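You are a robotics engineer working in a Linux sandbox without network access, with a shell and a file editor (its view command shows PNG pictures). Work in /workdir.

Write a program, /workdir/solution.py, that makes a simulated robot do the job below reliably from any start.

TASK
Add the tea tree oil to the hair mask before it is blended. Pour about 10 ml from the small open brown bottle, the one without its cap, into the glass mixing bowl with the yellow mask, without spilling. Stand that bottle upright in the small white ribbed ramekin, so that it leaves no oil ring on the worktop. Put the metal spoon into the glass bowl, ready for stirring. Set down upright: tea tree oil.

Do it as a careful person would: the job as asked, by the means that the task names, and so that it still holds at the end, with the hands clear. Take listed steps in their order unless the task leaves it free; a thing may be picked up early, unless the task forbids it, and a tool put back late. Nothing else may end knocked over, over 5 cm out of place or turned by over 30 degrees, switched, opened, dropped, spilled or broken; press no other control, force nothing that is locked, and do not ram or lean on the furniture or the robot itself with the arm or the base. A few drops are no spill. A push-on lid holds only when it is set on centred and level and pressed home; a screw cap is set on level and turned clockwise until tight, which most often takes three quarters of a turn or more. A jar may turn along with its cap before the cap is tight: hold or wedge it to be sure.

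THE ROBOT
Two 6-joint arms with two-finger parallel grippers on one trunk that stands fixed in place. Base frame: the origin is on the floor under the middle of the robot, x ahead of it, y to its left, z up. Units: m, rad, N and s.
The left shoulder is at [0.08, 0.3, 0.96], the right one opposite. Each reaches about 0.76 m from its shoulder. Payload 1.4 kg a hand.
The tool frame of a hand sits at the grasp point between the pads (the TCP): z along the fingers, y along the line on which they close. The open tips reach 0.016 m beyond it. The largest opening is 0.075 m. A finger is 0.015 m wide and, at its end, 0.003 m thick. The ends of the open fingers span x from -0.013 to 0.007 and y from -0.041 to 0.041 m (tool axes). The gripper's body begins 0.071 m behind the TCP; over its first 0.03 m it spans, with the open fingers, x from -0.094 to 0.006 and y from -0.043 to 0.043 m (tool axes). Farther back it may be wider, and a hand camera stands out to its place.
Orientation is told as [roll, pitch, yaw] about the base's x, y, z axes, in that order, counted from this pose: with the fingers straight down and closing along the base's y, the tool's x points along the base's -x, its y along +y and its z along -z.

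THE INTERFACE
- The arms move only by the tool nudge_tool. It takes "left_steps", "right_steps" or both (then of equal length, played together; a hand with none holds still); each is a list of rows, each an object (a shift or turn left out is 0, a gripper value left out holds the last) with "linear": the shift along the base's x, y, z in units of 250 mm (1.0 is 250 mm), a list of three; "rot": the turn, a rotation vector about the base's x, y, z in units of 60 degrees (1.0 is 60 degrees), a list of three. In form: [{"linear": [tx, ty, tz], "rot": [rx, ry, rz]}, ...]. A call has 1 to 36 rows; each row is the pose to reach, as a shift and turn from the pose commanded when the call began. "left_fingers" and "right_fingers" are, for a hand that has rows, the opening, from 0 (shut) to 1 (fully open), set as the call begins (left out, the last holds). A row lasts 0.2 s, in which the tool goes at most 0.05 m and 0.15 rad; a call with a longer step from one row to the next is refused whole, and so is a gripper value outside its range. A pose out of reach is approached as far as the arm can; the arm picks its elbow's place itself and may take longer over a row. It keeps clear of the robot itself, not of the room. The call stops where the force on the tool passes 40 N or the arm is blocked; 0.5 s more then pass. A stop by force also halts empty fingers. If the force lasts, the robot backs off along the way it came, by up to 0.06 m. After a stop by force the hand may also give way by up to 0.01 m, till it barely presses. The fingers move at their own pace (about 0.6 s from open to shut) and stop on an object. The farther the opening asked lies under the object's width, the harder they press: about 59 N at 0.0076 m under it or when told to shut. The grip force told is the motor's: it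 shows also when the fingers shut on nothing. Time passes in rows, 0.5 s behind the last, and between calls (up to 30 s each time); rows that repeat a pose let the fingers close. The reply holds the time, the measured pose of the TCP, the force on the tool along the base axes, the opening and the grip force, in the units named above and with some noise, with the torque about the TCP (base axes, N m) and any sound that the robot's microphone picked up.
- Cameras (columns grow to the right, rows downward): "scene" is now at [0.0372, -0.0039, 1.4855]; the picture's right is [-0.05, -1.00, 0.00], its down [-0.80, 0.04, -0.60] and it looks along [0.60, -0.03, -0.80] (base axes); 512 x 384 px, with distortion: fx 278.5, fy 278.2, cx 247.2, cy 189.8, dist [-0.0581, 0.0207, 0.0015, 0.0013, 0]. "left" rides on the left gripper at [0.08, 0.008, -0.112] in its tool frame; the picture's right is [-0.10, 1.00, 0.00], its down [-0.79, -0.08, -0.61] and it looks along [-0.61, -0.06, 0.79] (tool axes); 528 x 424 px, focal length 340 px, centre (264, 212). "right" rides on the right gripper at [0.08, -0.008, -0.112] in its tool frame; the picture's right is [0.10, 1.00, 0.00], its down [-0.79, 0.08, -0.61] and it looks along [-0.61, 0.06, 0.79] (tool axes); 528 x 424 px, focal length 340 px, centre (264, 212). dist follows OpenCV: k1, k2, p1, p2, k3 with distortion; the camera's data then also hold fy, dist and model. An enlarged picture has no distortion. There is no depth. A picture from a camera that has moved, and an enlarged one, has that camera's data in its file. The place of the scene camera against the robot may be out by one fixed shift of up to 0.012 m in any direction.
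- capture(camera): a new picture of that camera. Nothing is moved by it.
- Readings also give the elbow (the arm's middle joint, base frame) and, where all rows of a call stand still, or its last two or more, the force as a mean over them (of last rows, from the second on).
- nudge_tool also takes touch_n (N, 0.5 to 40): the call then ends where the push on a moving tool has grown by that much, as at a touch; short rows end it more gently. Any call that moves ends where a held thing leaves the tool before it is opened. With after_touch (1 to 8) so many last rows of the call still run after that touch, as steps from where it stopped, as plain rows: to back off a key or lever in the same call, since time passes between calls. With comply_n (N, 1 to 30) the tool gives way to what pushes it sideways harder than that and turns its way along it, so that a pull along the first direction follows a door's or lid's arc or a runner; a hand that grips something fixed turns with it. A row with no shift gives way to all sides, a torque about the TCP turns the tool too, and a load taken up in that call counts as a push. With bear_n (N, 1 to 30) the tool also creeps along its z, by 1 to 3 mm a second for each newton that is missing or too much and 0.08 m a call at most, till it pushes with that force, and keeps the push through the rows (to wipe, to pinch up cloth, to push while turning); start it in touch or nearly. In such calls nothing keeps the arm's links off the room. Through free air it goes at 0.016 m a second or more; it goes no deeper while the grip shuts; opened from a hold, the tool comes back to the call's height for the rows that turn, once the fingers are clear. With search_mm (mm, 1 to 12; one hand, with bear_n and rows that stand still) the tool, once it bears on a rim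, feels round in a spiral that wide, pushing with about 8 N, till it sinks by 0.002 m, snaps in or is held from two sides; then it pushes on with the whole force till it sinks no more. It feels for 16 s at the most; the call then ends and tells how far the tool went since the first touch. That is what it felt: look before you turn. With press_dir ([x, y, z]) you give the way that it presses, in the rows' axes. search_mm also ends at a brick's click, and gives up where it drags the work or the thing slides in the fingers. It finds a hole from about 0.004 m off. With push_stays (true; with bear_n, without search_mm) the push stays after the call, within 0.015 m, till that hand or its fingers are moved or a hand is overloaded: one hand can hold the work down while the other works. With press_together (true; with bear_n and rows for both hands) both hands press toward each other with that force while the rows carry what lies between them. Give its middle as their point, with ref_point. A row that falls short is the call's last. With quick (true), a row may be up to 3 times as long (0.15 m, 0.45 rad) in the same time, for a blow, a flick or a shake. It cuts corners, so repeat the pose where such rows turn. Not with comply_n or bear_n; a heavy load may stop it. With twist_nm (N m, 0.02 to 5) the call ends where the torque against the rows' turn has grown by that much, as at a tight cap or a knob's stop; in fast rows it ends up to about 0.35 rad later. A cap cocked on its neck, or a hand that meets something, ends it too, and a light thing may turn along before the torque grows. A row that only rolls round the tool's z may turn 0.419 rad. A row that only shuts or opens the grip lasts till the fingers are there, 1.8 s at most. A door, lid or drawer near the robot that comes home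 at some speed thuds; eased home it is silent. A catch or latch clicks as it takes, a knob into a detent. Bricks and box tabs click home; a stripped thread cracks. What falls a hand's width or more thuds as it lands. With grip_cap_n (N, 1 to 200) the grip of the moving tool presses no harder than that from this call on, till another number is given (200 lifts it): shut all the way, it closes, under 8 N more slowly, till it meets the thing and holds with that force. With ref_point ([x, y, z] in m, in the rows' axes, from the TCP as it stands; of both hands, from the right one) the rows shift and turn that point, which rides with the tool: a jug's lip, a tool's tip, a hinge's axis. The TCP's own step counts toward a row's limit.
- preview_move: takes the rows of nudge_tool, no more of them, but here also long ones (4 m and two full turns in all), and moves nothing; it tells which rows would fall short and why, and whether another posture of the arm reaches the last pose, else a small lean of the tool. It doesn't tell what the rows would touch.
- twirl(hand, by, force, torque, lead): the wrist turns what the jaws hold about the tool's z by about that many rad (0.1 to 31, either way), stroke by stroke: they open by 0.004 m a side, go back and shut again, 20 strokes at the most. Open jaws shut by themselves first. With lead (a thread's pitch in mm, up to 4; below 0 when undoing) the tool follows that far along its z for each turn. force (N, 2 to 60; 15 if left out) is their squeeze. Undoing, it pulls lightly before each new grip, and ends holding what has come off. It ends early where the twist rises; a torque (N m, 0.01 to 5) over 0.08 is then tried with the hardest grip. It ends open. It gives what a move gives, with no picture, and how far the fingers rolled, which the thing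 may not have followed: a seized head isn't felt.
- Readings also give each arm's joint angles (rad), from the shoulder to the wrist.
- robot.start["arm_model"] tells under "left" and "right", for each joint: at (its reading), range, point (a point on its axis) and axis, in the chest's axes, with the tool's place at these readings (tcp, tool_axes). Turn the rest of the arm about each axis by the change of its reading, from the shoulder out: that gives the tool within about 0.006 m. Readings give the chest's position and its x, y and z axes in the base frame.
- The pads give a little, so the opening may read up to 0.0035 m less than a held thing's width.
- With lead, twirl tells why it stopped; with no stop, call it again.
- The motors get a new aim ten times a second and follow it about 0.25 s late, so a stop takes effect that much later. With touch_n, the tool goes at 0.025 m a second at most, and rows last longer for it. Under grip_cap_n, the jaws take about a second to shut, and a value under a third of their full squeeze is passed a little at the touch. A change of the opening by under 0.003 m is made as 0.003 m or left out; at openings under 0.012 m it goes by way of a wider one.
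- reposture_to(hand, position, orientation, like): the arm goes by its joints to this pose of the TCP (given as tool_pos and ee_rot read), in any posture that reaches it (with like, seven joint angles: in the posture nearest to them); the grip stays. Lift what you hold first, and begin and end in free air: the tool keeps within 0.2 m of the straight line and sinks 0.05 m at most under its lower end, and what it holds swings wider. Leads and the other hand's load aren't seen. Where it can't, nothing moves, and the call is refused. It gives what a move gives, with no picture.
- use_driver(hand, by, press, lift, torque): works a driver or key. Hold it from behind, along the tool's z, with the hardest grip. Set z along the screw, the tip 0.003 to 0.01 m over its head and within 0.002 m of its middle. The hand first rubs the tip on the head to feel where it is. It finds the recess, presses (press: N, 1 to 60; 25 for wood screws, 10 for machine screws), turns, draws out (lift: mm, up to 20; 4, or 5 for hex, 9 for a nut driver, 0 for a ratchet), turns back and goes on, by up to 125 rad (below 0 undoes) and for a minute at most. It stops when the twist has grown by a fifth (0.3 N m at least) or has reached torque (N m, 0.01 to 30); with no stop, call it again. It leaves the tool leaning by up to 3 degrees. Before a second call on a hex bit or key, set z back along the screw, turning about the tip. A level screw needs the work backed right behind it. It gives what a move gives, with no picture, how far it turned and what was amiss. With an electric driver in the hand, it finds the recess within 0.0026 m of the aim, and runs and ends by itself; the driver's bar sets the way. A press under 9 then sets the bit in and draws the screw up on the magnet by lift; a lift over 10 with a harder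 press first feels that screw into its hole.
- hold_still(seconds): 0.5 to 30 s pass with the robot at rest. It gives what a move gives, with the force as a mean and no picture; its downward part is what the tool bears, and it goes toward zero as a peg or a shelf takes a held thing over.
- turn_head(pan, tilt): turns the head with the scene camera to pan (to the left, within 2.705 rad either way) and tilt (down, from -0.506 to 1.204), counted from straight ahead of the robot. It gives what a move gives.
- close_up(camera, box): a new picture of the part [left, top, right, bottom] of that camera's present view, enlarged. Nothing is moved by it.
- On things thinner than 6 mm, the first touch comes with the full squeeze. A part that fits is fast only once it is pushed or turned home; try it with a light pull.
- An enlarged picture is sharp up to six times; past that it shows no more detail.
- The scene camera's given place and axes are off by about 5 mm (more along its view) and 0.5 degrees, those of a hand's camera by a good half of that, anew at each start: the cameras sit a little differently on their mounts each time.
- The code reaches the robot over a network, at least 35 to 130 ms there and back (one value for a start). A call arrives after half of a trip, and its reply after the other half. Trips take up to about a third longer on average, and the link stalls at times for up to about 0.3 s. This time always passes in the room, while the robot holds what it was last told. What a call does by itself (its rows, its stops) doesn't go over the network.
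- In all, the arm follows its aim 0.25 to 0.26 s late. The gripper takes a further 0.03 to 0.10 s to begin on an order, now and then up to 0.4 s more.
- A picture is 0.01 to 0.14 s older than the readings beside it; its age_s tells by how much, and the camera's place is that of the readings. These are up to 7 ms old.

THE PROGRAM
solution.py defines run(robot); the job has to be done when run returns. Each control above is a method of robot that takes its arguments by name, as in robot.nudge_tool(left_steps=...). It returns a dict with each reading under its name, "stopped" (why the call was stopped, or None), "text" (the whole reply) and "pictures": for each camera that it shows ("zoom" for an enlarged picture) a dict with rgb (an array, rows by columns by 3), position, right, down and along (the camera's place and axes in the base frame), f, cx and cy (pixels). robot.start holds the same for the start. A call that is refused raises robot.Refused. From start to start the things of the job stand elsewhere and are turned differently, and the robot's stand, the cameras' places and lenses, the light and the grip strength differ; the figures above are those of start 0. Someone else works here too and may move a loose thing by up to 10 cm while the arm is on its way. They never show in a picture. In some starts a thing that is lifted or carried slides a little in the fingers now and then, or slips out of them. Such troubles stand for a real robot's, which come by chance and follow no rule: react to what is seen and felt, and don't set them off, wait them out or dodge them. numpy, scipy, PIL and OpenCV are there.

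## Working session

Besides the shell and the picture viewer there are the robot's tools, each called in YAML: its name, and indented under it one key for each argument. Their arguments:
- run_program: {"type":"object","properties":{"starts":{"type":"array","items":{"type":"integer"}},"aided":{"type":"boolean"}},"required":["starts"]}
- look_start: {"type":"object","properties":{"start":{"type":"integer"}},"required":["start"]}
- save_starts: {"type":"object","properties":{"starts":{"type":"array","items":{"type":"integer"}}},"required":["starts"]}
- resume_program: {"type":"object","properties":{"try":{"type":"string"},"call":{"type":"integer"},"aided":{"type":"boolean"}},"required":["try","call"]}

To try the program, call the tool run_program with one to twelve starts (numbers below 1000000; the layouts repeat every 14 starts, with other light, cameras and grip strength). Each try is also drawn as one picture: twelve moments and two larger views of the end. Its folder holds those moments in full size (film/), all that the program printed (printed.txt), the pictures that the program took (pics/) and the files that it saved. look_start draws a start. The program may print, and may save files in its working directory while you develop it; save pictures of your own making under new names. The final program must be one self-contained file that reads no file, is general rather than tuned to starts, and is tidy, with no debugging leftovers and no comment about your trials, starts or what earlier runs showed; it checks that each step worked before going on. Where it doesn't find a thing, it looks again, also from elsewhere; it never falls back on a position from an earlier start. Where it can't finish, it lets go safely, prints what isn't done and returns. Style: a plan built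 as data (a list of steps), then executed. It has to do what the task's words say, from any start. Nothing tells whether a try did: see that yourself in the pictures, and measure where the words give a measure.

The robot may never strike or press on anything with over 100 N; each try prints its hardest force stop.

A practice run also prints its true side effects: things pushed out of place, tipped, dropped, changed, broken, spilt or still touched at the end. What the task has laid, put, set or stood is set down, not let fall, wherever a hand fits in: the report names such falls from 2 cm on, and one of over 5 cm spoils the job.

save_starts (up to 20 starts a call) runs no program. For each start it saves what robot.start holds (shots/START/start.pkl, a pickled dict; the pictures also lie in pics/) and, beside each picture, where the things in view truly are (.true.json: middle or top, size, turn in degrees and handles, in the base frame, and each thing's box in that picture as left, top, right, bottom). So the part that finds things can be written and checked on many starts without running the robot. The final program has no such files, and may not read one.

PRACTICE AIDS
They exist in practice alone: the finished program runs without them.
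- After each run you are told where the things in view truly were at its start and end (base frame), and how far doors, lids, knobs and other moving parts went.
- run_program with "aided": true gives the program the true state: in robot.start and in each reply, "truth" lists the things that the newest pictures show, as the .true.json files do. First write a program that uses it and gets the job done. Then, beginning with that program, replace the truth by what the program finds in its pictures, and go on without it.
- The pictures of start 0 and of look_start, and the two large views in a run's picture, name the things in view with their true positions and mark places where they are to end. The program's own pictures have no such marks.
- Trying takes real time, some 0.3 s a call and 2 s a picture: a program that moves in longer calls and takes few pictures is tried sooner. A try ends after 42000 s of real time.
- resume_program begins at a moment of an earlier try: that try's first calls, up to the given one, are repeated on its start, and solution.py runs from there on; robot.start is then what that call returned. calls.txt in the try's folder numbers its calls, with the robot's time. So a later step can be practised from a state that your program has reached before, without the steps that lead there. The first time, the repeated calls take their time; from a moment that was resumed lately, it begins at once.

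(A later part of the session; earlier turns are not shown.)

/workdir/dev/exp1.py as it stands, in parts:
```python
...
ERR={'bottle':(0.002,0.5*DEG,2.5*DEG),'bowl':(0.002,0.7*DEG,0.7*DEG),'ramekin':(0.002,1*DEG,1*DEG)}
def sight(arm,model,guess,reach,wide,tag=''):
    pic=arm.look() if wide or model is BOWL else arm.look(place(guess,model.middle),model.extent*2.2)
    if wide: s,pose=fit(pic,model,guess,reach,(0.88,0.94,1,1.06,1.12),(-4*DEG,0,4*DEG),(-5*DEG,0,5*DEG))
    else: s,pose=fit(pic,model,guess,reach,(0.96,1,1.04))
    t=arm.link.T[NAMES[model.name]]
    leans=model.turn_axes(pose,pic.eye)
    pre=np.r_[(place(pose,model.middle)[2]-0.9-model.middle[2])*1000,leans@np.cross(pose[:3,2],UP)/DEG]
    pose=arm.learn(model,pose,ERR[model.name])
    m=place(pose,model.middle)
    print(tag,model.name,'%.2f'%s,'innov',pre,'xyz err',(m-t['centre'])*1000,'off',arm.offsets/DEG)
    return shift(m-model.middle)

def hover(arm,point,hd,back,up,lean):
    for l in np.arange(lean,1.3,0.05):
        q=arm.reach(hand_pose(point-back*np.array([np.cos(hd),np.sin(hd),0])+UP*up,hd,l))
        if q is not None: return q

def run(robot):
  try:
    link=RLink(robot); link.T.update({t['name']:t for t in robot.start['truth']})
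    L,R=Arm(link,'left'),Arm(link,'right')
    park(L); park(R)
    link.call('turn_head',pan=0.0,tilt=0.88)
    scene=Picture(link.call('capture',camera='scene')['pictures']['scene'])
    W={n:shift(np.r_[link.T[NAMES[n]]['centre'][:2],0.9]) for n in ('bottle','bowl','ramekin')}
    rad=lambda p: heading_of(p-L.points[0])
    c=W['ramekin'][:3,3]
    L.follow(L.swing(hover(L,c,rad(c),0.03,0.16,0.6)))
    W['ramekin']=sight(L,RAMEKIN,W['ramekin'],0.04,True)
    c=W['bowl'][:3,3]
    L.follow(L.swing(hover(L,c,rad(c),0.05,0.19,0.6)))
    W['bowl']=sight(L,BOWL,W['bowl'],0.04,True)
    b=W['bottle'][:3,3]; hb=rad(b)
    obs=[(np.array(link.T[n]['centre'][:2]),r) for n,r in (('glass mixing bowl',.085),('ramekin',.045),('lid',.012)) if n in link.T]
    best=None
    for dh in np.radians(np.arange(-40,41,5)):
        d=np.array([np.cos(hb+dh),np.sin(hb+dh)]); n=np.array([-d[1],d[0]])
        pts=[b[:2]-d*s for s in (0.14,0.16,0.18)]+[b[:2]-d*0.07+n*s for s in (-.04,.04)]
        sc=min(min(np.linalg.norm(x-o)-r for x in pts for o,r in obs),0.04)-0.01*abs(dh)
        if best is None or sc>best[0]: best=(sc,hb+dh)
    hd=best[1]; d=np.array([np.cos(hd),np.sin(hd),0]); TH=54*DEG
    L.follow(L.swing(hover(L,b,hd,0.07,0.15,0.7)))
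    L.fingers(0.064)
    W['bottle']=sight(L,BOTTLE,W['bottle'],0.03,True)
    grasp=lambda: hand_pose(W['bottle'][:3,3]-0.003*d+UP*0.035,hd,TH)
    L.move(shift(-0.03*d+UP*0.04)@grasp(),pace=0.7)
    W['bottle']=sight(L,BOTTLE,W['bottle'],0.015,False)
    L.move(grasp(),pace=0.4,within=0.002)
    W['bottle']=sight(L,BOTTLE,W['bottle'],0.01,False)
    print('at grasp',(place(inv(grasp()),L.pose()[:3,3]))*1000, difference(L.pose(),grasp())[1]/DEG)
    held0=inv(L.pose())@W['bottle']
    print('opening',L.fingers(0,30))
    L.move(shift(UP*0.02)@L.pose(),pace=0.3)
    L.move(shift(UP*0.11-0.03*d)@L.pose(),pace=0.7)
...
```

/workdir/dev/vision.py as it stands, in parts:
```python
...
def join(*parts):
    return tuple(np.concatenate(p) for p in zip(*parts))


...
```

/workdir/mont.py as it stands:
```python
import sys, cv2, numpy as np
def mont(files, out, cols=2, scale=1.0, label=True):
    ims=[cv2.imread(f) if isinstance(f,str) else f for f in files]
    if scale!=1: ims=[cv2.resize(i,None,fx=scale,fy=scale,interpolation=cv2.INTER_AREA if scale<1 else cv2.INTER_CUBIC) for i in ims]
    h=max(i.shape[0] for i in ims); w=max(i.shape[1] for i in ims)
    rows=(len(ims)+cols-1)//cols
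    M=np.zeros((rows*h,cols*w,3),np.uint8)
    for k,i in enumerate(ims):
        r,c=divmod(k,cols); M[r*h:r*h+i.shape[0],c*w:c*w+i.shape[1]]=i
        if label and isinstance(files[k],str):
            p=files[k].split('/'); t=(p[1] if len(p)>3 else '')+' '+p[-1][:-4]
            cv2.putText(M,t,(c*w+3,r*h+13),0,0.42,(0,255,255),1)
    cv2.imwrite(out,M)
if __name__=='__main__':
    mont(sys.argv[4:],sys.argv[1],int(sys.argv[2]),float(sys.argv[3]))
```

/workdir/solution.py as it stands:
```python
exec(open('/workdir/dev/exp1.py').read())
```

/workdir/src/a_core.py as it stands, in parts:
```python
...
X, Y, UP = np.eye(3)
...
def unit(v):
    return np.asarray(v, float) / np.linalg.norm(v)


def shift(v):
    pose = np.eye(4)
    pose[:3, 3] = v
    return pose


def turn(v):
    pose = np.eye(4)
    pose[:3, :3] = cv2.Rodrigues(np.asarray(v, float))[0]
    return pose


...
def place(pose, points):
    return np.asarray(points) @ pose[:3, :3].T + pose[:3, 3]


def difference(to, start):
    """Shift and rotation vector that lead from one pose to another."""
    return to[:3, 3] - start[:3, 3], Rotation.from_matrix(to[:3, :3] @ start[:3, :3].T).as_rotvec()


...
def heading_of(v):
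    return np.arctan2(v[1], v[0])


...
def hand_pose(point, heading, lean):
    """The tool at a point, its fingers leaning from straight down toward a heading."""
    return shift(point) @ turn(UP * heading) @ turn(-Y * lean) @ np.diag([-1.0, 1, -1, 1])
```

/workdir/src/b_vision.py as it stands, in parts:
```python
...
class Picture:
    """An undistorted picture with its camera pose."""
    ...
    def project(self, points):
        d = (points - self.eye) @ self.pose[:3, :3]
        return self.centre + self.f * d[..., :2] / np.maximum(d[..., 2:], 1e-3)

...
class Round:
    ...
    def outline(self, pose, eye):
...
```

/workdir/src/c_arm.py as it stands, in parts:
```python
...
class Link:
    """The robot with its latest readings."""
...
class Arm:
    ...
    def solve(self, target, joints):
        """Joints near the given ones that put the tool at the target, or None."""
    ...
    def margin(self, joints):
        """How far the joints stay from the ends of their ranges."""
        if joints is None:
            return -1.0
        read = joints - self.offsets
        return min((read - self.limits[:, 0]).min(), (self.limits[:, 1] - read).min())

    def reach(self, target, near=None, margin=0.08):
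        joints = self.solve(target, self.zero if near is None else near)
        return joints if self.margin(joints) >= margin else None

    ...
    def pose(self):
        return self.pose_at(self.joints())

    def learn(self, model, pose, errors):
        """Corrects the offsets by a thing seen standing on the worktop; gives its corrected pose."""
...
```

View /workdir/tmp/a.png

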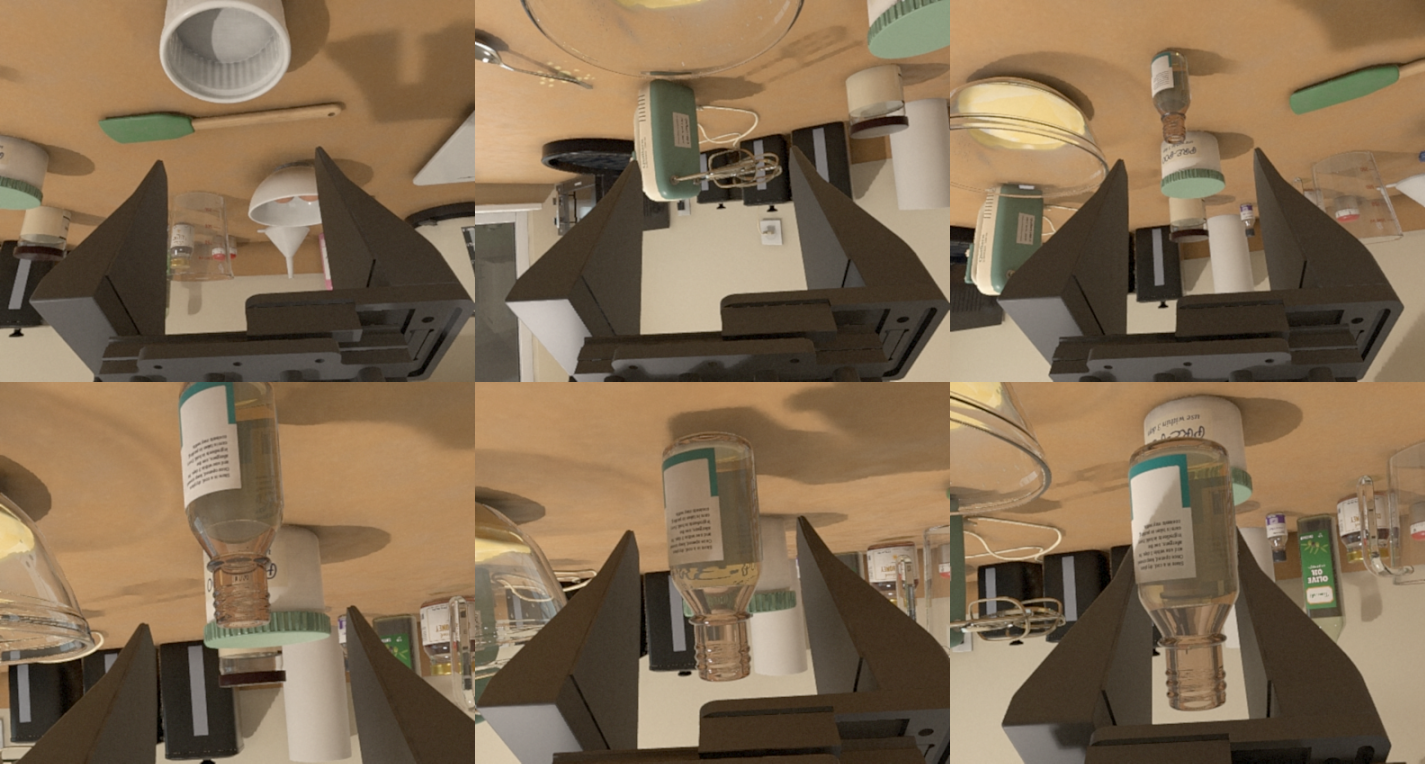

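```bash
cd /workdir; cat > dev/lib.py <<'E'
import sys, pickle, glob, os, time
sys.path.insert(0,'/workdir')
from mont import mont
src=''.join(open(f).read() for f in sorted(glob.glob('/workdir/src/*.py')))
exec(compile(src,'src','exec'))
np.set_printoptions(precision=3,suppress=True,linewidth=170)
class FakeRobot:
    def __init__(s,start): s.start=pickle.load(open('/workdir/shots/%d/start.pkl'%start,'rb'))
def arms(start=0):
    link=Link(FakeRobot(start)); return Arm(link,'left'),Arm(link,'right')
def show(p,gam=0.7,s=1):
    rgb=p.rgb if hasattr(p,'rgb') else p['rgb'] if isinstance(p,dict) else p
    im=np.ascontiguousarray((255*(np.asarray(rgb)[:,:,::-1]/255.)**gam).astype(np.uint8))
    return im if s==1 else cv2.resize(im,None,fx=s,fy=s,interpolation=cv2.INTER_CUBIC)
def dots(im,pic,pts,s=1,col=(255,255,0),r=16):
    for u,v in pic.project(pts):
        if abs(u)<1e4 and abs(v)<1e4: cv2.circle(im,(int(((u+.5)*s-.5)*16),int(((v+.5)*s-.5)*16)),r,col,-1,cv2.LINE_AA,4)
    return im
def draw(pic,model,pose,im=None,s=1,col=(255,255,0)):
    if im is None: im=show(pic,s=s)
    o=model.outline(pose,pic.eye)
    return dots(im,pic,o[0][o[2]>0],s,col)
def load(f):
    import json
    p=json.load(open(f[:-4]+'.json'))
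    p={k:(np.array(v) if isinstance(v,list) else v) for k,v in p.items()}
    p['rgb']=cv2.imread(f)[:,:,::-1].copy()
    return p
def pics(run): return [(os.path.basename(f)[:-4],load(f)) for f in sorted(glob.glob(run+'/pics/*.png')) if not os.path.basename(f).startswith('000')]
BOWLS=[(0.528,-0.124),(0.557,-0.041),(0.617,-0.039),(0.488,-0.12),(0.517,-0.169),(0.441,-0.11),(0.456,-0.069),(0.478,-0.09),(0.468,-0.088),(0.562,-0.128),(0.489,-0.028),(0.448,-0.114),(0.419,-0.19),(0.583,-0.055)]
E
cat > dev/u1.py <<'E'
from lib import *
L,R=arms()
held=shift([0.001,0,0.003])@inv(hand_pose(np.zeros(3),0,54*DEG))@shift(-UP*0.035)
def pp(az,psi,tilt,mouth): return shift(mouth)@turn(UP*az)@turn(Y*tilt)@turn(UP*psi)@shift(-UP*0.08)@inv(held)
for w in [(0.528,-0.124),(0.617,-0.039),(0.562,-0.128),(0.489,-0.028),(0.419,-0.19),(0.62,-0.15)]:
    w=np.r_[w,0.9]; hw=heading_of(w-L.points[0])
    mouth=w+UP*0.125-0.012*np.array([np.cos(hw),np.sin(hw),0])
    seed=L.reach(hand_pose(w+UP*0.15-0.08*np.array([np.cos(hw),np.sin(hw),0]),hw,0.95))
    print(w,seed)
    for s in (1,-1):
      for ps in (50,62,75):
        o=[]
        for a in range(60,141,10):
            az=hw-s*a*DEG; psi=s*ps*DEG
            o.append('/'.join('%2d'%max(-9,10*L.margin(L.solve(pp(az,psi,t*DEG,mouth),seed if seed is not None else L.zero))) for t in (58,75,92)))
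        print('  ',s,ps,'  '.join(o))
E
python3 dev/u1.py
```

```text
[ 0.528 -0.124  0.9  ] [ 0.736  0.432  1.276  0.483  1.571 -0.   ]
   1 50 -9/-9/-9  -9/-9/-9  -9/-9/-9  -9/-9/-2   3/ 6/ 4   4/ 5/ 2   4/ 3/ 1  -9/ 2/ 0  -9/ 0/ 0
   1 62 -9/-9/-9  -9/-9/-9   4/ 5/ 5   7/ 8/ 5   9/ 7/ 4   7/ 5/ 3   6/ 4/ 2   5/ 3/ 1   3/ 2/ 0
   1 75 -9/-9/-9   4/ 5/ 3   8/ 6/ 5  10/ 8/ 5  10/ 7/ 4   9/ 6/ 3   8/ 5/ 3   6/ 5/ 2   5/ 4/ 2
   -1 50 -9/-9/-9  -9/-9/-9  -9/-9/-9  -9/-9/-2   3/ 6/ 4   4/ 5/ 2   4/ 3/ 1  -9/ 2/ 0  -9/ 0/ 0
   -1 62 -9/-9/-9  -9/-9/-9   4/ 5/ 5   7/ 8/ 5   9/ 7/ 4   7/ 5/ 3   6/ 4/ 2   5/ 3/ 1   3/ 2/ 0
   -1 75 -9/-9/-9   4/ 5/ 3   8/ 6/ 5  10/ 8/ 5  10/ 7/ 4   9/ 6/ 3   8/ 5/ 3   6/ 5/ 2   5/ 4/ 2
[ 0.617 -0.039  0.9  ] [ 0.547  0.526  1.137  0.529  1.571 -0.   ]
   1 50 -9/-9/-9  -9/-9/-9  -9/-9/-9  -9/-9/-9  -9/-9/-2  -9/ 5/ 2  -9/ 3/ 1  -9/ 2/ 0  -9/ 0/ 0
   1 62 -9/-9/-9  -9/-9/-9  -9/-9/-9   3/ 6/ 5   6/ 7/ 4   7/ 5/ 3   6/ 4/ 2   5/ 3/ 1   3/ 2/ 0
   1 75 -9/-9/-9  -9/-9/ 3   5/ 6/ 5   8/ 8/ 5  10/ 7/ 4   9/ 6/ 3   8/ 5/ 3   7/ 5/ 2   5/ 4/ 2
   -1 50 -9/-9/-9  -9/-9/-9  -9/-9/-9  -9/-9/-9  -9/-9/-2  -9/ 5/ 2  -9/ 3/ 1  -9/ 2/ 0  -9/ 0/ 0
   -1 62 -9/-9/-9  -9/-9/-9  -9/-9/-9   3/ 6/ 5   6/ 7/ 4   7/ 5/ 3   6/ 4/ 2   5/ 3/ 1   3/ 2/ 0
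   -1 75 -9/-9/-9  -9/-9/ 3   5/ 6/ 5   8/ 8/ 5  10/ 7/ 4   9/ 6/ 3   8/ 5/ 3   7/ 5/ 2   5/ 4/ 2
[ 0.562 -0.128  0.9  ] [ 0.706  0.563  1.079  0.549  1.571 -0.   ]
   1 50 -9/-9/-9  -9/-9/-9  -9/-9/-9  -9/-9/-9  -9/-9/-1  -9/ 0/ 2  -9/ 3/ 1  -9/ 2/ 0  -9/ 0/ 0
   1 62 -9/-9/-9  -9/-9/-9  -9/-9/-9  -9/ 0/ 5   5/ 7/ 4   6/ 5/ 3   6/ 4/ 2   5/ 3/ 1  -9/ 2/ 0
   1 75 -9/-9/-9  -9/-9/-9   3/ 5/ 5   7/ 8/ 5   9/ 7/ 4   9/ 6/ 3   8/ 5/ 3   7/ 5/ 2   5/ 4/ 2
   -1 50 -9/-9/-9  -9/-9/-9  -9/-9/-9  -9/-9/-9  -9/-9/-1  -9/ 0/ 2  -9/ 3/ 1  -9/ 2/ 0  -9/ 0/ 0
   -1 62 -9/-9/-9  -9/-9/-9  -9/-9/-9  -9/ 0/ 5   5/ 7/ 4   6/ 5/ 3   6/ 4/ 2   5/ 3/ 1  -9/ 2/ 0
   -1 75 -9/-9/-9  -9/-9/-9   3/ 5/ 5   7/ 8/ 5   9/ 7/ 4   9/ 6/ 3   8/ 5/ 3   7/ 5/ 2   5/ 4/ 2
[ 0.489 -0.028  0.9  ] [ 0.653  0.067  1.735  0.389  1.571 -0.   ]
   1 50  4/ 0/-9   6/ 5/ 4   7/ 7/ 6   8/ 8/ 6   8/ 6/ 4   6/ 5/ 3   5/ 3/ 1   3/ 2/ 0   1/ 0/ 0
   1 62  6/ 4/ 2   8/ 6/ 4  10/ 7/ 5  10/ 8/ 5   9/ 7/ 4   7/ 5/ 3   6/ 4/ 2   5/ 3/ 1   3/ 2/ 0
   1 75  5/ 3/ 1   6/ 4/ 3   8/ 6/ 4  10/ 8/ 5  10/ 7/ 4   9/ 6/ 3   8/ 5/ 3   6/ 5/ 2   5/ 4/ 2
   -1 50  4/ 0/-9   6/ 5/ 4   7/ 7/ 6   8/ 8/ 6   8/ 6/ 4   6/ 5/ 3   5/ 3/ 1   3/ 2/ 0   1/ 0/ 0
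   -1 62  6/ 4/ 2   8/ 6/ 4  10/ 7/ 5  10/ 8/ 5   9/ 7/ 4   7/ 5/ 3   6/ 4/ 2   5/ 3/ 1   3/ 2/ 0
   -1 75  5/ 3/ 1   6/ 4/ 3   8/ 6/ 4  10/ 8/ 5  10/ 7/ 4   9/ 6/ 3   8/ 5/ 3   6/ 5/ 2   5/ 4/ 2
[ 0.419 -0.19   0.9  ] [ 0.939  0.331  1.417  0.443  1.571 -0.   ]
   1 50 -9/-9/-9  -9/-9/-9   3/-9/ 4   6/ 7/ 6   7/ 6/ 4   6/ 5/ 2   5/ 3/ 1   3/ 2/ 0   1/ 0/ 0
   1 62 -9/-9/-9   5/ 2/ 0   8/ 7/ 5   9/ 8/ 5   9/ 7/ 4   7/ 5/ 3   6/ 4/ 2   5/ 3/ 1   3/ 2/ 0
   1 75 -9/-9/-9   7/ 5/ 3   8/ 6/ 5  10/ 8/ 5  10/ 7/ 4   9/ 6/ 3   8/ 5/ 3   6/ 5/ 2   5/ 4/ 2
   -1 50 -9/-9/-9  -9/-9/-9   3/-9/ 4   6/ 7/ 6   7/ 6/ 4   6/ 5/ 2   5/ 3/ 1   3/ 2/ 0   1/ 0/ 0
   -1 62 -9/-9/-9   5/ 2/ 0   8/ 7/ 5   9/ 8/ 5   9/ 7/ 4   7/ 5/ 3   6/ 4/ 2   5/ 3/ 1   3/ 2/ 0
   -1 75 -9/-9/-9   7/ 5/ 3   8/ 6/ 5  10/ 8/ 5  10/ 7/ 4   9/ 6/ 3   8/ 5/ 3   6/ 5/ 2   5/ 4/ 2
[ 0.62 -0.15  0.9 ] None
   1 50 -9/-9/-9  -9/-9/-9  -9/-9/-9  -9/-9/-9  -9/-9/-9  -9/-9/-9  -9/-9/-9  -9/-9/-9  -9/-9/-9
   1 62 -9/-9/-9  -9/-9/-9  -9/-9/-9  -9/-9/-9  -9/-9/-9  -9/-9/-9  -9/-9/ 2  -9/-9/ 1  -9/-9/ 0
   1 75 -9/-9/-9  -9/-9/-9  -9/-9/-9  -9/-9/-9  -9/-9/ 4  -9/ 4/ 3  -9/ 5/ 3  -9/ 5/ 2  -9/ 4/ 2
   -1 50 -9/-9/-9  -9/-9/-9  -9/-9/-9  -9/-9/-9  -9/-9/-9  -9/-9/-9  -9/-9/-9  -9/-9/-9  -9/-9/-9
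   -1 62 -9/-9/-9  -9/-9/-9  -9/-9/-9  -9/-9/-9  -9/-9/-9  -9/-9/-9  -9/-9/ 2  -9/-9/ 1  -9/-9/ 0
   -1 75 -9/-9/-9  -9/-9/-9  -9/-9/-9  -9/-9/-9  -9/-9/ 4  -9/ 4/ 3  -9/ 5/ 3  -9/ 5/ 2  -9/ 4/ 2
```

```bash
cd /workdir; python3 - <<'E'
s=open('dev/exp1.py').read()
s=s.replace("def run(robot):","""def viewpoint(arm,point,dist,hd,row=-0.33):
    for l in np.arange(0.3,1.3,0.05):
        T=hand_pose(np.zeros(3),hd,l)
        q=arm.reach(shift(point-place(T@arm.mount,dist*unit([0,row,1])))@T,margin=0.15)
        if q is not None: return q
def run(robot):""")
s=s.replace("hover(L,c,rad(c),0.03,0.16,0.6)","viewpoint(L,c+UP*0.03,0.24,rad(c))")
s=s.replace("hover(L,c,rad(c),0.05,0.19,0.6)","viewpoint(L,c+UP*0.06,0.29,rad(c))")
s=s.replace("shift(-0.03*d+UP*0.04)@grasp()","shift(-0.045*d+UP*0.035)@grasp()")
s=s.replace("    pose=arm.learn(model,pose,ERR[model.name])","    if s>0.35: pose=arm.learn(model,pose,ERR[model.name])")
open('dev/exp1.py','w').write(s)
E
```

```text
(no output)
```

run_program:
  starts: [0]
  aided: true

```text
start 0: the program ran to its end; ended at 113 s after 68 calls; force stops 0; side effects: tea tree oil is still touched; picture: runs/008_start0/film.png
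truly, at the start (base frame, m): tea tree oil bottle middle [0.544, 0.037, 0.94], turned 18.0 degrees; glass mixing bowl middle [0.528, -0.124, 0.937], turned 174.0 degrees; ramekin middle [0.543, 0.285, 0.923], turned 140.0 degrees; spoon middle [0.513, -0.382, 0.909], turned 162.0 degrees; lid middle [0.45, 0.1, 0.909], turned -90.0 degrees; silicone spatula middle [0.668, 0.26, 0.906], turned -87.0 degrees; top left kitchen unit drawer middle [0.628, 0.478, 0.77], slid to 0.0 (shut 0.0, open 0.475); middle kitchen unit cupboard door middle [0.429, -0.371, 0.505], turned to 0.0 degrees (shut 0.0, open 94.0); hand mixer middle [0.704, -0.383, 0.988], turned -88.0 degrees; left beater middle [0.674, -0.258, 1.051], turned 90.0 degrees; right beater middle [0.717, -0.258, 1.051], turned 90.0 degrees; second left kitchen unit drawer middle [0.628, 0.478, 0.628], slid to 0.0 (shut 0.0, open 0.475)
truly, at the end (base frame, m): tea tree oil bottle middle [0.434, 0.023, 1.096], turned -29.0 degrees; glass mixing bowl middle [0.528, -0.124, 0.937], turned 174.0 degrees; ramekin middle [0.543, 0.285, 0.923], turned 140.0 degrees; spoon middle [0.513, -0.382, 0.909], turned 162.0 degrees; lid middle [0.45, 0.1, 0.909], turned -90.0 degrees; green lid of the storage pot middle [0.705, -0.015, 0.962], turned -84.0 degrees; white storage pot middle [0.705, -0.015, 0.933], turned -84.0 degrees; left beater middle [0.674, -0.258, 1.051], turned 90.0 degrees; silicone spatula middle [0.668, 0.26, 0.906], turned -87.0 degrees; right beater middle [0.717, -0.258, 1.051], turned 90.0 degrees; left mixer spindle middle [0.674, -0.333, 1.051], turned to -0.0 degrees (shut 0.0, open 360.0)
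truly, parts that move: top left kitchen unit drawer slides from 0 (shut) to 475 (open) mm: 0 at the start, 0 to 0 on the way, 0 at the end; middle kitchen unit cupboard door turns from 0 (shut) to 94 (open) degrees: 0 at the start, 0 to 0 on the way, 0 at the end; second left kitchen unit drawer slides from 0 (shut) to 475 (open) mm: 0 at the start, 0 to 0 on the way, 0 at the end; kitchen scale tare button slides from 0 (shut) to 2 (open) mm: -0 at the start, -0 to -0 on the way, -0 at the end; left mixer spindle turns from 0 (shut) to 360 (open) degrees: -0 at the start, -0 to -0 on the way, -0 at the end; right mixer spindle turns from 0 (shut) to 360 (open) degrees: 0 at the start, 0 to 0 on the way, 0 at the end
 ramekin 0.88 innov [17.1  1.9 -4.7] xyz err [-8.6 -6.7  0.4] off [ 0.   0.6  1.2  2.4 -1.1  0.5]
 bowl 0.67 innov [ 5.4  0.2 -2.9] xyz err [-22.8 -12.   -0.4] off [ 0.2  0.1  1.7  4.3 -1.1  0.3]
 bottle 0.59 innov [-3.8 -0.6 -4.8] xyz err [-16.6  -5.6  -1.1] off [ 0.1 -0.2  1.3  4.9 -0.9 -0.2]
 bottle 0.59 innov [1.3 1.2 3.7] xyz err [-20.2  -1.5   0.2] off [-0.4 -0.1  1.6  4.4 -0.3  1.3]
 bottle 0.58 innov [ 0.4 -0.9 -1.5] xyz err [-16.5   3.3  -0.3] off [-0.8 -0.1  1.6  4.6 -0.3  0.8]
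at grasp [ 1.5 -2.  -1.6] [ 0.2 -0.1  0.1]
opening 0.0304
lean0 54.0 roll0 0.3
held 0.53 mid [-3.5  0.4 -0.4] lean 55.6 roll -0.2 tilt 3.3/1.6 true 2 err [-15.6   0.5   0.2]
[(np.float64(0.58), -1, 90), (np.float64(0.58), -1, 80), (np.float64(0.57), 1, 80), (np.float64(0.55), 1, 90), (np.float64(0.45), -1, 100), (np.float64(0.42), 1, 100)]
path tilt max 58 minz 1.022
pre bowl 0.39 innov [-6.2  2.4  1.8] xyz err [-9.9 -7.2 -0.1] off [-1.2 -0.7  1.5  4.5 -1.8  1.5]
t68 0.54 mid [-1.1 -0.  -2.3] lean 57.7 roll 0.1 tilt 70.4/68.6 true 71 err [-16.4  -0.1   5.8]
t72 0.53 mid [-2.7 -0.  -1.3] lean 57.5 roll 0.6 tilt 73.2/72.0 true 74 err [-15.1  -1.5   5.1]
t74 0.52 mid [-2.4 -0.2 -1.5] lean 57.4 roll 0.7 tilt 74.6/73.6 true 76 err [-15.3  -1.7   4.7]
t76 0.51 mid [-2.9 -0.3 -0.8] lean 56.9 roll 0.6 tilt 77.0/76.1 true 78 err [-15.7  -1.3   4.8]
t78 0.55 mid [-0.5  0.4 -3.2] lean 56.7 roll 0.3 tilt 79.2/78.2 true 80 err [-17.3   0.6   5.8]
t80 0.50 mid [-0.4  0.2 -2.8] lean 56.3 roll 0.2 tilt 80.9/80.0 true 82 err [-17.    1.8   5.2]
t82 0.53 mid [-1.2  0.1 -2.6] lean 56.7 roll -0.0 tilt 83.4/82.1 true 84 err [-16.8   1.2   5.1]
end bowl 0.30 innov [-0.   0.3  0. ] xyz err [-13.7  -1.   -0. ] off [-1.2 -0.7  1.5  4.5 -1.8  1.5]
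end 0.54 mid [-1.3  0.2 -2.3] lean 57.7 roll 0.1 tilt 83.7/82.1 true 84 err [-16.5   1.1   5. ]
up 0.62 mid [-0.8  0.4 -2.8] lean 57.3 roll -0.1 tilt 6.0/2.9 true 4 err [-18.    3.2   5.6]
no right 70 30
```

```bash
cd /workdir; ls runs/008_start0/pics/*.png | xargs -n1 basename | tr '\n' ' '; python3 - <<'E'
import sys; sys.path.insert(0,'dev')
from lib import *
P=pics('runs/008_start0')
print(len(P))
mont([show(p,0.7) for n,p in P[-6:]],'tmp/a.png',3,0.9)
mont([show(p,0.7) for n,p in P[8:22:2]]+[show(P[7][1]),show(P[2][1])],'tmp/b.png',3,0.9)
E
```

```text
000_left.png 000_right.png 000_scene.png 008_scene.png 011_left.png 013_left.png 017_left.png 019_zoom.png 023_zoom.png 028_zoom.png 031_left.png 033_zoom.png 036_zoom.png 038_zoom.png 040_zoom.png 043_zoom.png 045_zoom.png 047_zoom.png 050_zoom.png 052_zoom.png 054_zoom.png 057_zoom.png 059_zoom.png 061_zoom.png 064_zoom.png 065_left.png 066_zoom.png 067_zoom.png 073_zoom.png 075_zoom.png 078_zoom.png 082_zoom.png 084_zoom.png 30
```

View /workdir/tmp/a.png

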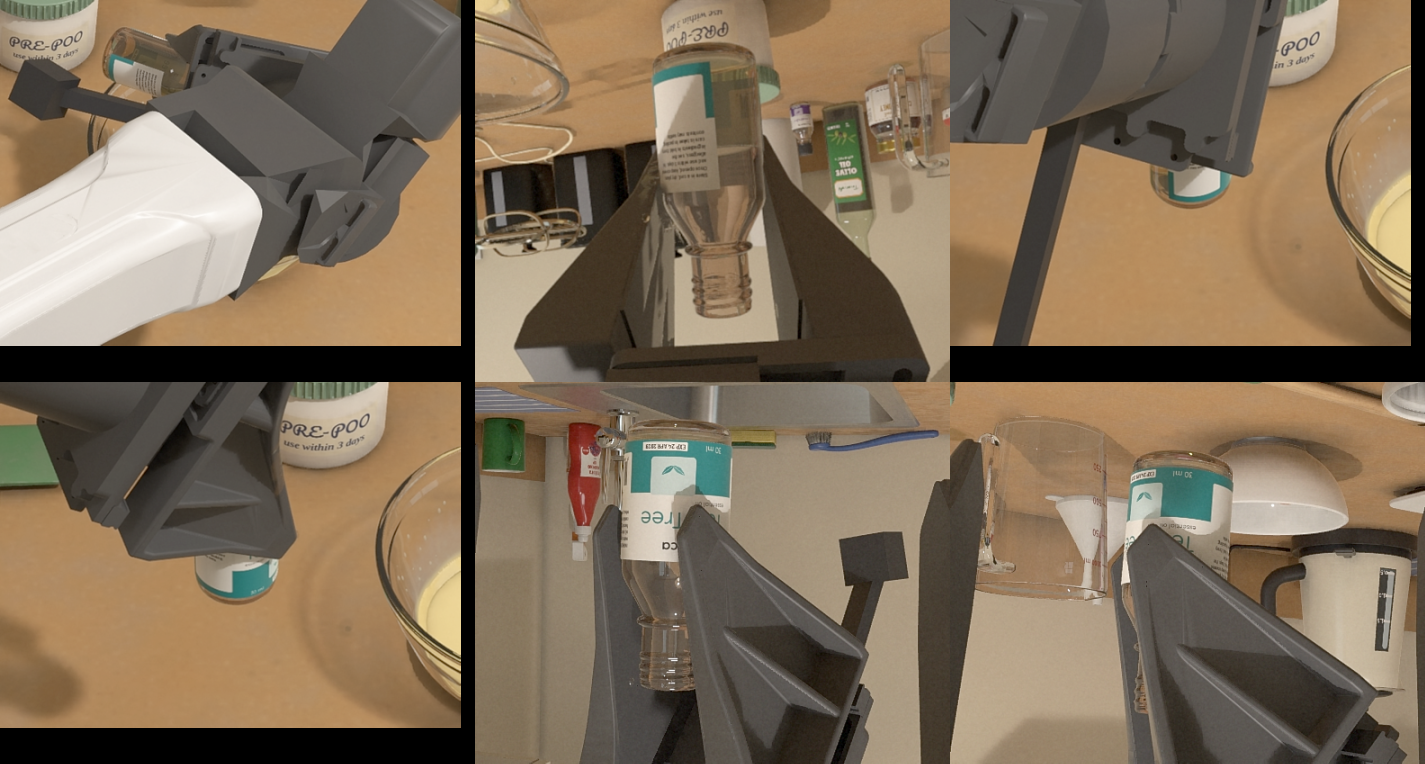

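View /workdir/tmp/b.png

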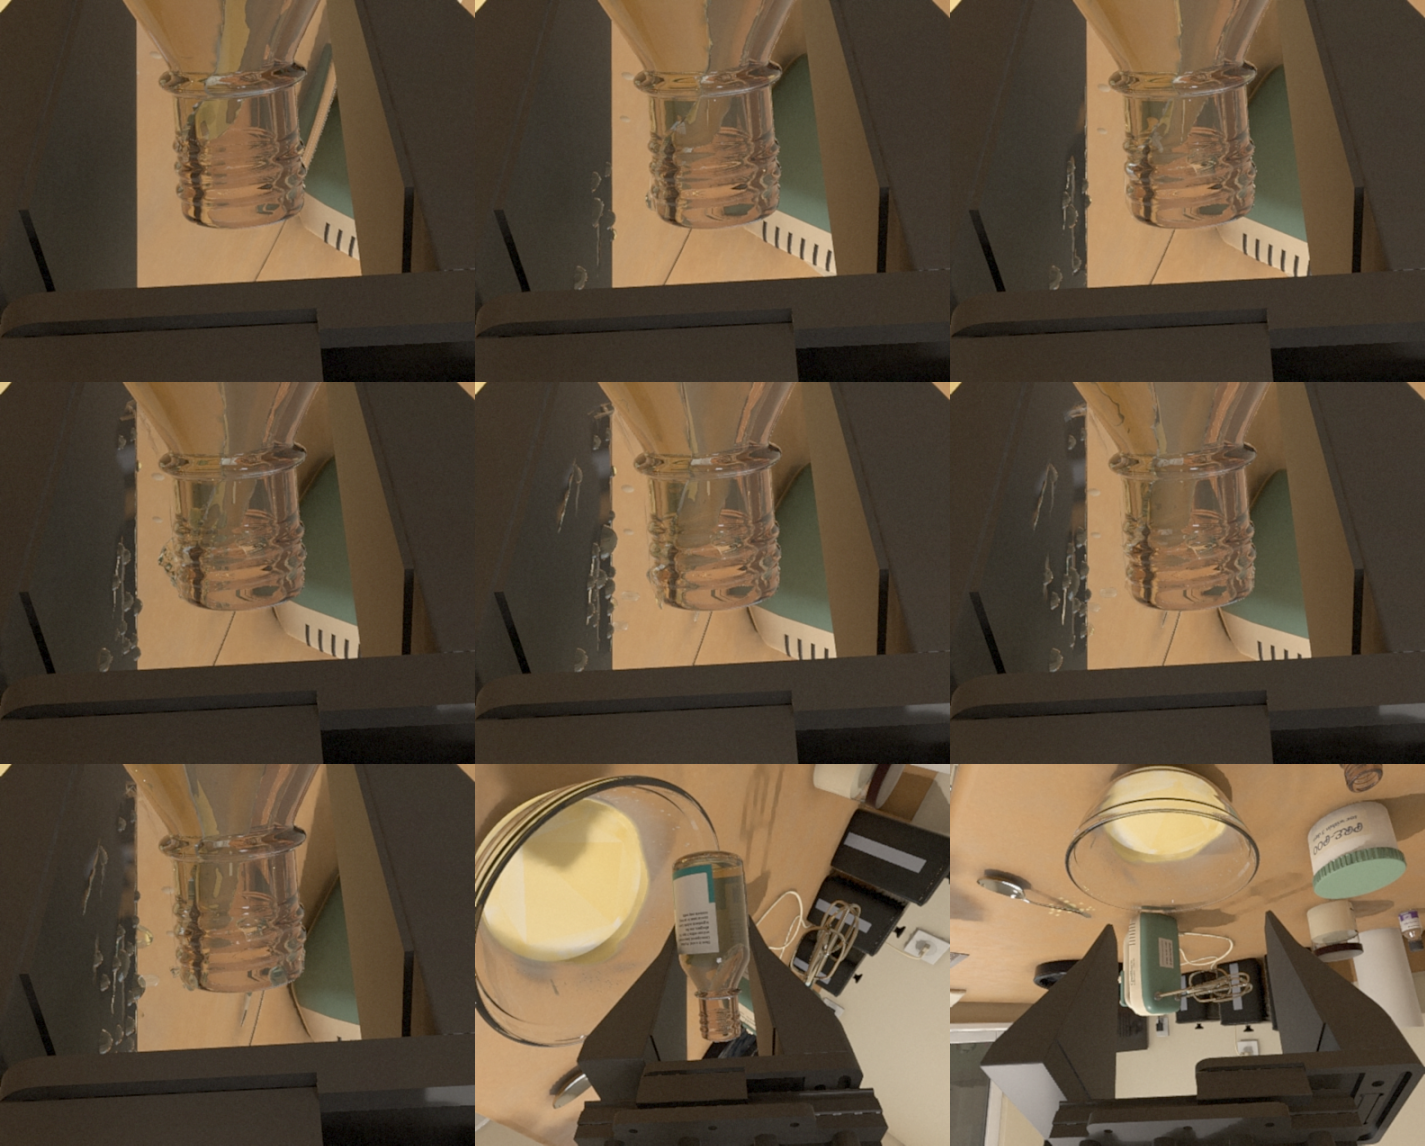

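```bash
cd /workdir; ls runs/004_start0/pics/*.png | xargs -n1 basename | tr '\n' ' '; python3 - <<'E'
import sys; sys.path.insert(0,'dev')
from lib import *
P=pics('runs/004_start0')
mont([show(p,0.5) for n,p in P],'tmp/a.png',4,0.66)
E
cat runs/004_start0/solution.py
```

```text
000_left.png 000_right.png 000_scene.png 008_scene.png 009_zoom.png 011_scene.png 012_zoom.png 014_scene.png 015_zoom.png 019_scene.png 020_zoom.png 024_scene.png 025_zoom.png 029_scene.png 030_zoom.png 032_left.png 035_left.png 036_zoom.png 037_scene.png 038_zoom.png 040_left.png 041_zoom.png 042_scene.png 043_zoom.png import sys
sys.path.insert(0, '/workdir/dev')
from motion import *

def run(robot):
    g = Rig(robot)
    T = {t['name']: t for t in robot.start['truth']}
    for h, s in (('left', 1), ('right', -1)):
        p, R = g.pose(h)
        g.play(h, [(np.array([p[0], p[1], 1.02]), R)])
    K = g.kin['right']
    g.joint_move('right', K.ik(np.array([0.3, -0.62, 1.12]), tool_axes(-0.9, 0.7), K.at))
    K = g.kin['left']
    g.call('turn_head', pan=0.2, tilt=0.75)
    X = np.array([0.55, 0.08, 1.2])
    for lean, roll, op in ((1.2, 0, 1), (1.2, 0, 0.45), (1.0, 1.57, 0.45), (1.0, -1.57, 0.45), (1.9, 1.57, 0.45), (1.9, -1.57, 0.45)):
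        R = tool_axes(-0.45 if lean < 1.5 else -1.1, lean if lean < 1.5 else 1.5, roll)
        q = K.ik(X, R, K.at)
        print(q, K.margin(q))
        if K.margin(q) < 0: continue
        g.joint_move('left', q, left_fingers=op)
        print(g.pose('left')[0] - X, np.degrees(logr(g.pose('left')[1] @ R.T)))
        p = g.shot('scene')
        g.zoom('scene', p, X - R[:, 2] * 0.08, 0.2)
    b = np.array(T['tea tree oil bottle']['centre'])
    hb = np.arctan2(b[1] - .3, b[0] - .06)
    R = tool_axes(hb, 0.85)
    d = np.array([np.cos(hb), np.sin(hb), 0])
    g.joint_move('left', K.ik(b - 0.06 * d + UP * 0.12, R, K.at), left_fingers=1)
    p = g.shot('left')
    g.play('left', [(b - 0.06 * d + UP * 0.05, R)])
    p = g.shot('left')
    g.zoom('left', p, b, 0.07)
    p = g.shot('scene')
    g.zoom('scene', p, b - 0.08 * d, 0.2)
    g.play('left', [(b - 0.04 * d + UP * 0.015, R)])
    p = g.shot('left')
    g.zoom('left', p, b, 0.07)
    p = g.shot('scene')
    g.zoom('scene', p, b - 0.08 * d, 0.2)
    print(g.now['text'])
    g.save()
```

View /workdir/tmp/a.png

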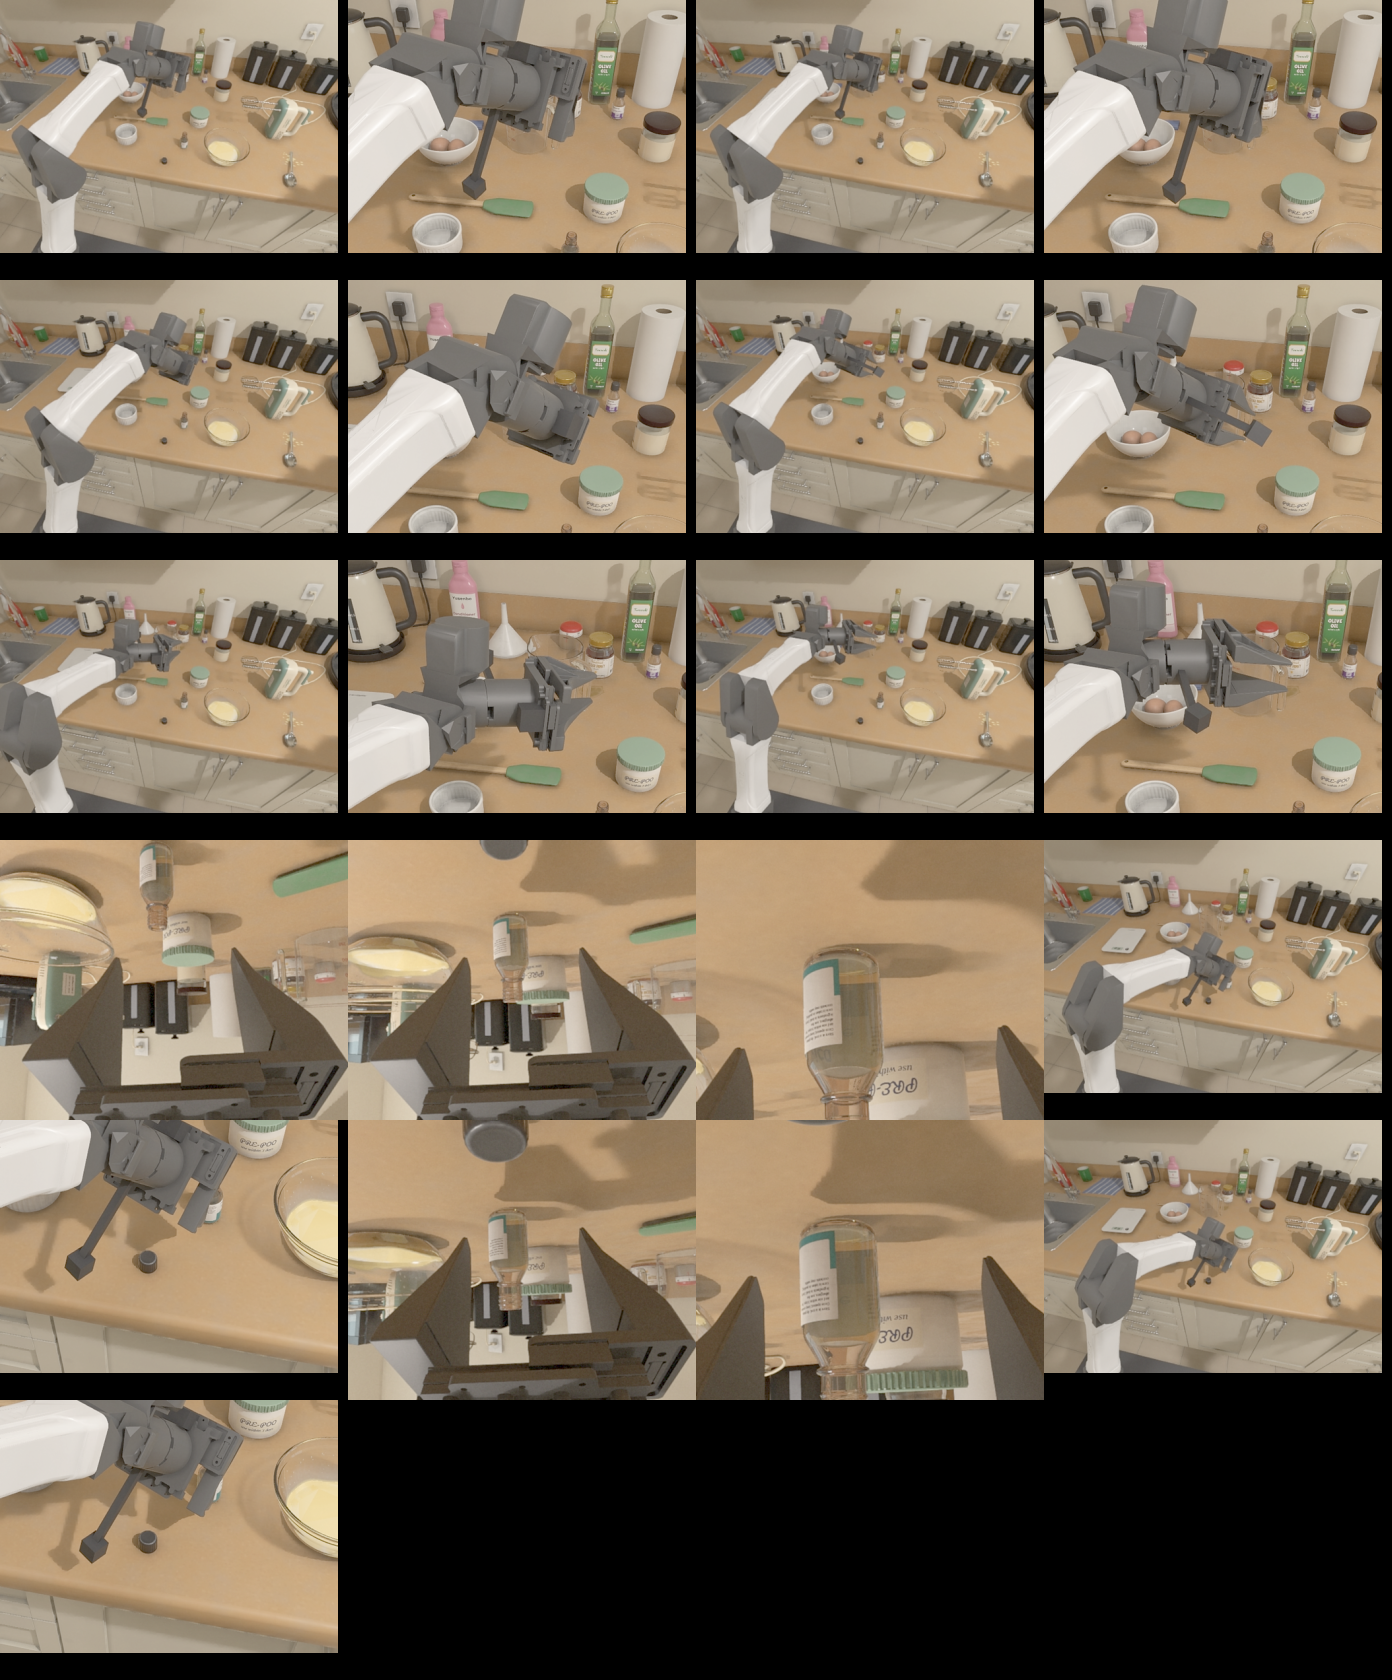

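```bash
cd /workdir; cat > dev/u2.py <<'E'
from lib import *
log=pickle.load(open('runs/008_start0/log.pkl','rb'))
L,R=arms()
ims=[]
held=shift([-0.0012,0,-0.0026])@inv(hand_pose(np.zeros(3),0,55*DEG))@shift(-BOTTLE.middle)
for c,k,r in log:
    L.link.state.update(r)
    if c=='close_up' and k['camera']=='right':
        pic=Picture(r['pictures']['zoom'])
        L.offsets=np.array([-1.2,-0.7,1.5,4.5,-1.8,1.5])*DEG
        g=L.pose()@held
        s,p=fit(pic,BOTTLE,g,0.04,(0.9,0.95,1,1.05,1.1),(-6*DEG,-3*DEG,0,3*DEG,6*DEG),(-5*DEG,0,5*DEG))
        print(s,difference(p,g))
        T=p@inv(held)
        im=draw(pic,BOTTLE,p,s=1.6)
        im=(255*(im/255.)**0.7).astype(np.uint8)
        G=np.array([(x,-0.016,z) for x in np.arange(-0.1,0.021,0.01) for z in np.arange(-0.08,0.021,0.01)])
        dots(im,pic,place(T,G),1.6,(0,0,255),30)
        dots(im,pic,place(T,[[0,-0.016,0],[0.0867,0.0087,-0.1207]]),1.6,(0,255,0),60)
        ims.append(im)
mont(ims,'tmp/a.png',2)
E
python3 dev/u2.py
```

```text
0.43039595156026134 (array([ 0.022,  0.004, -0.003]), array([-0.045, -0.036, -0.001]))
0.36020349373519617 (array([ 0.018, -0.001,  0.003]), array([ 0.047, -0.11 , -0.003]))
```

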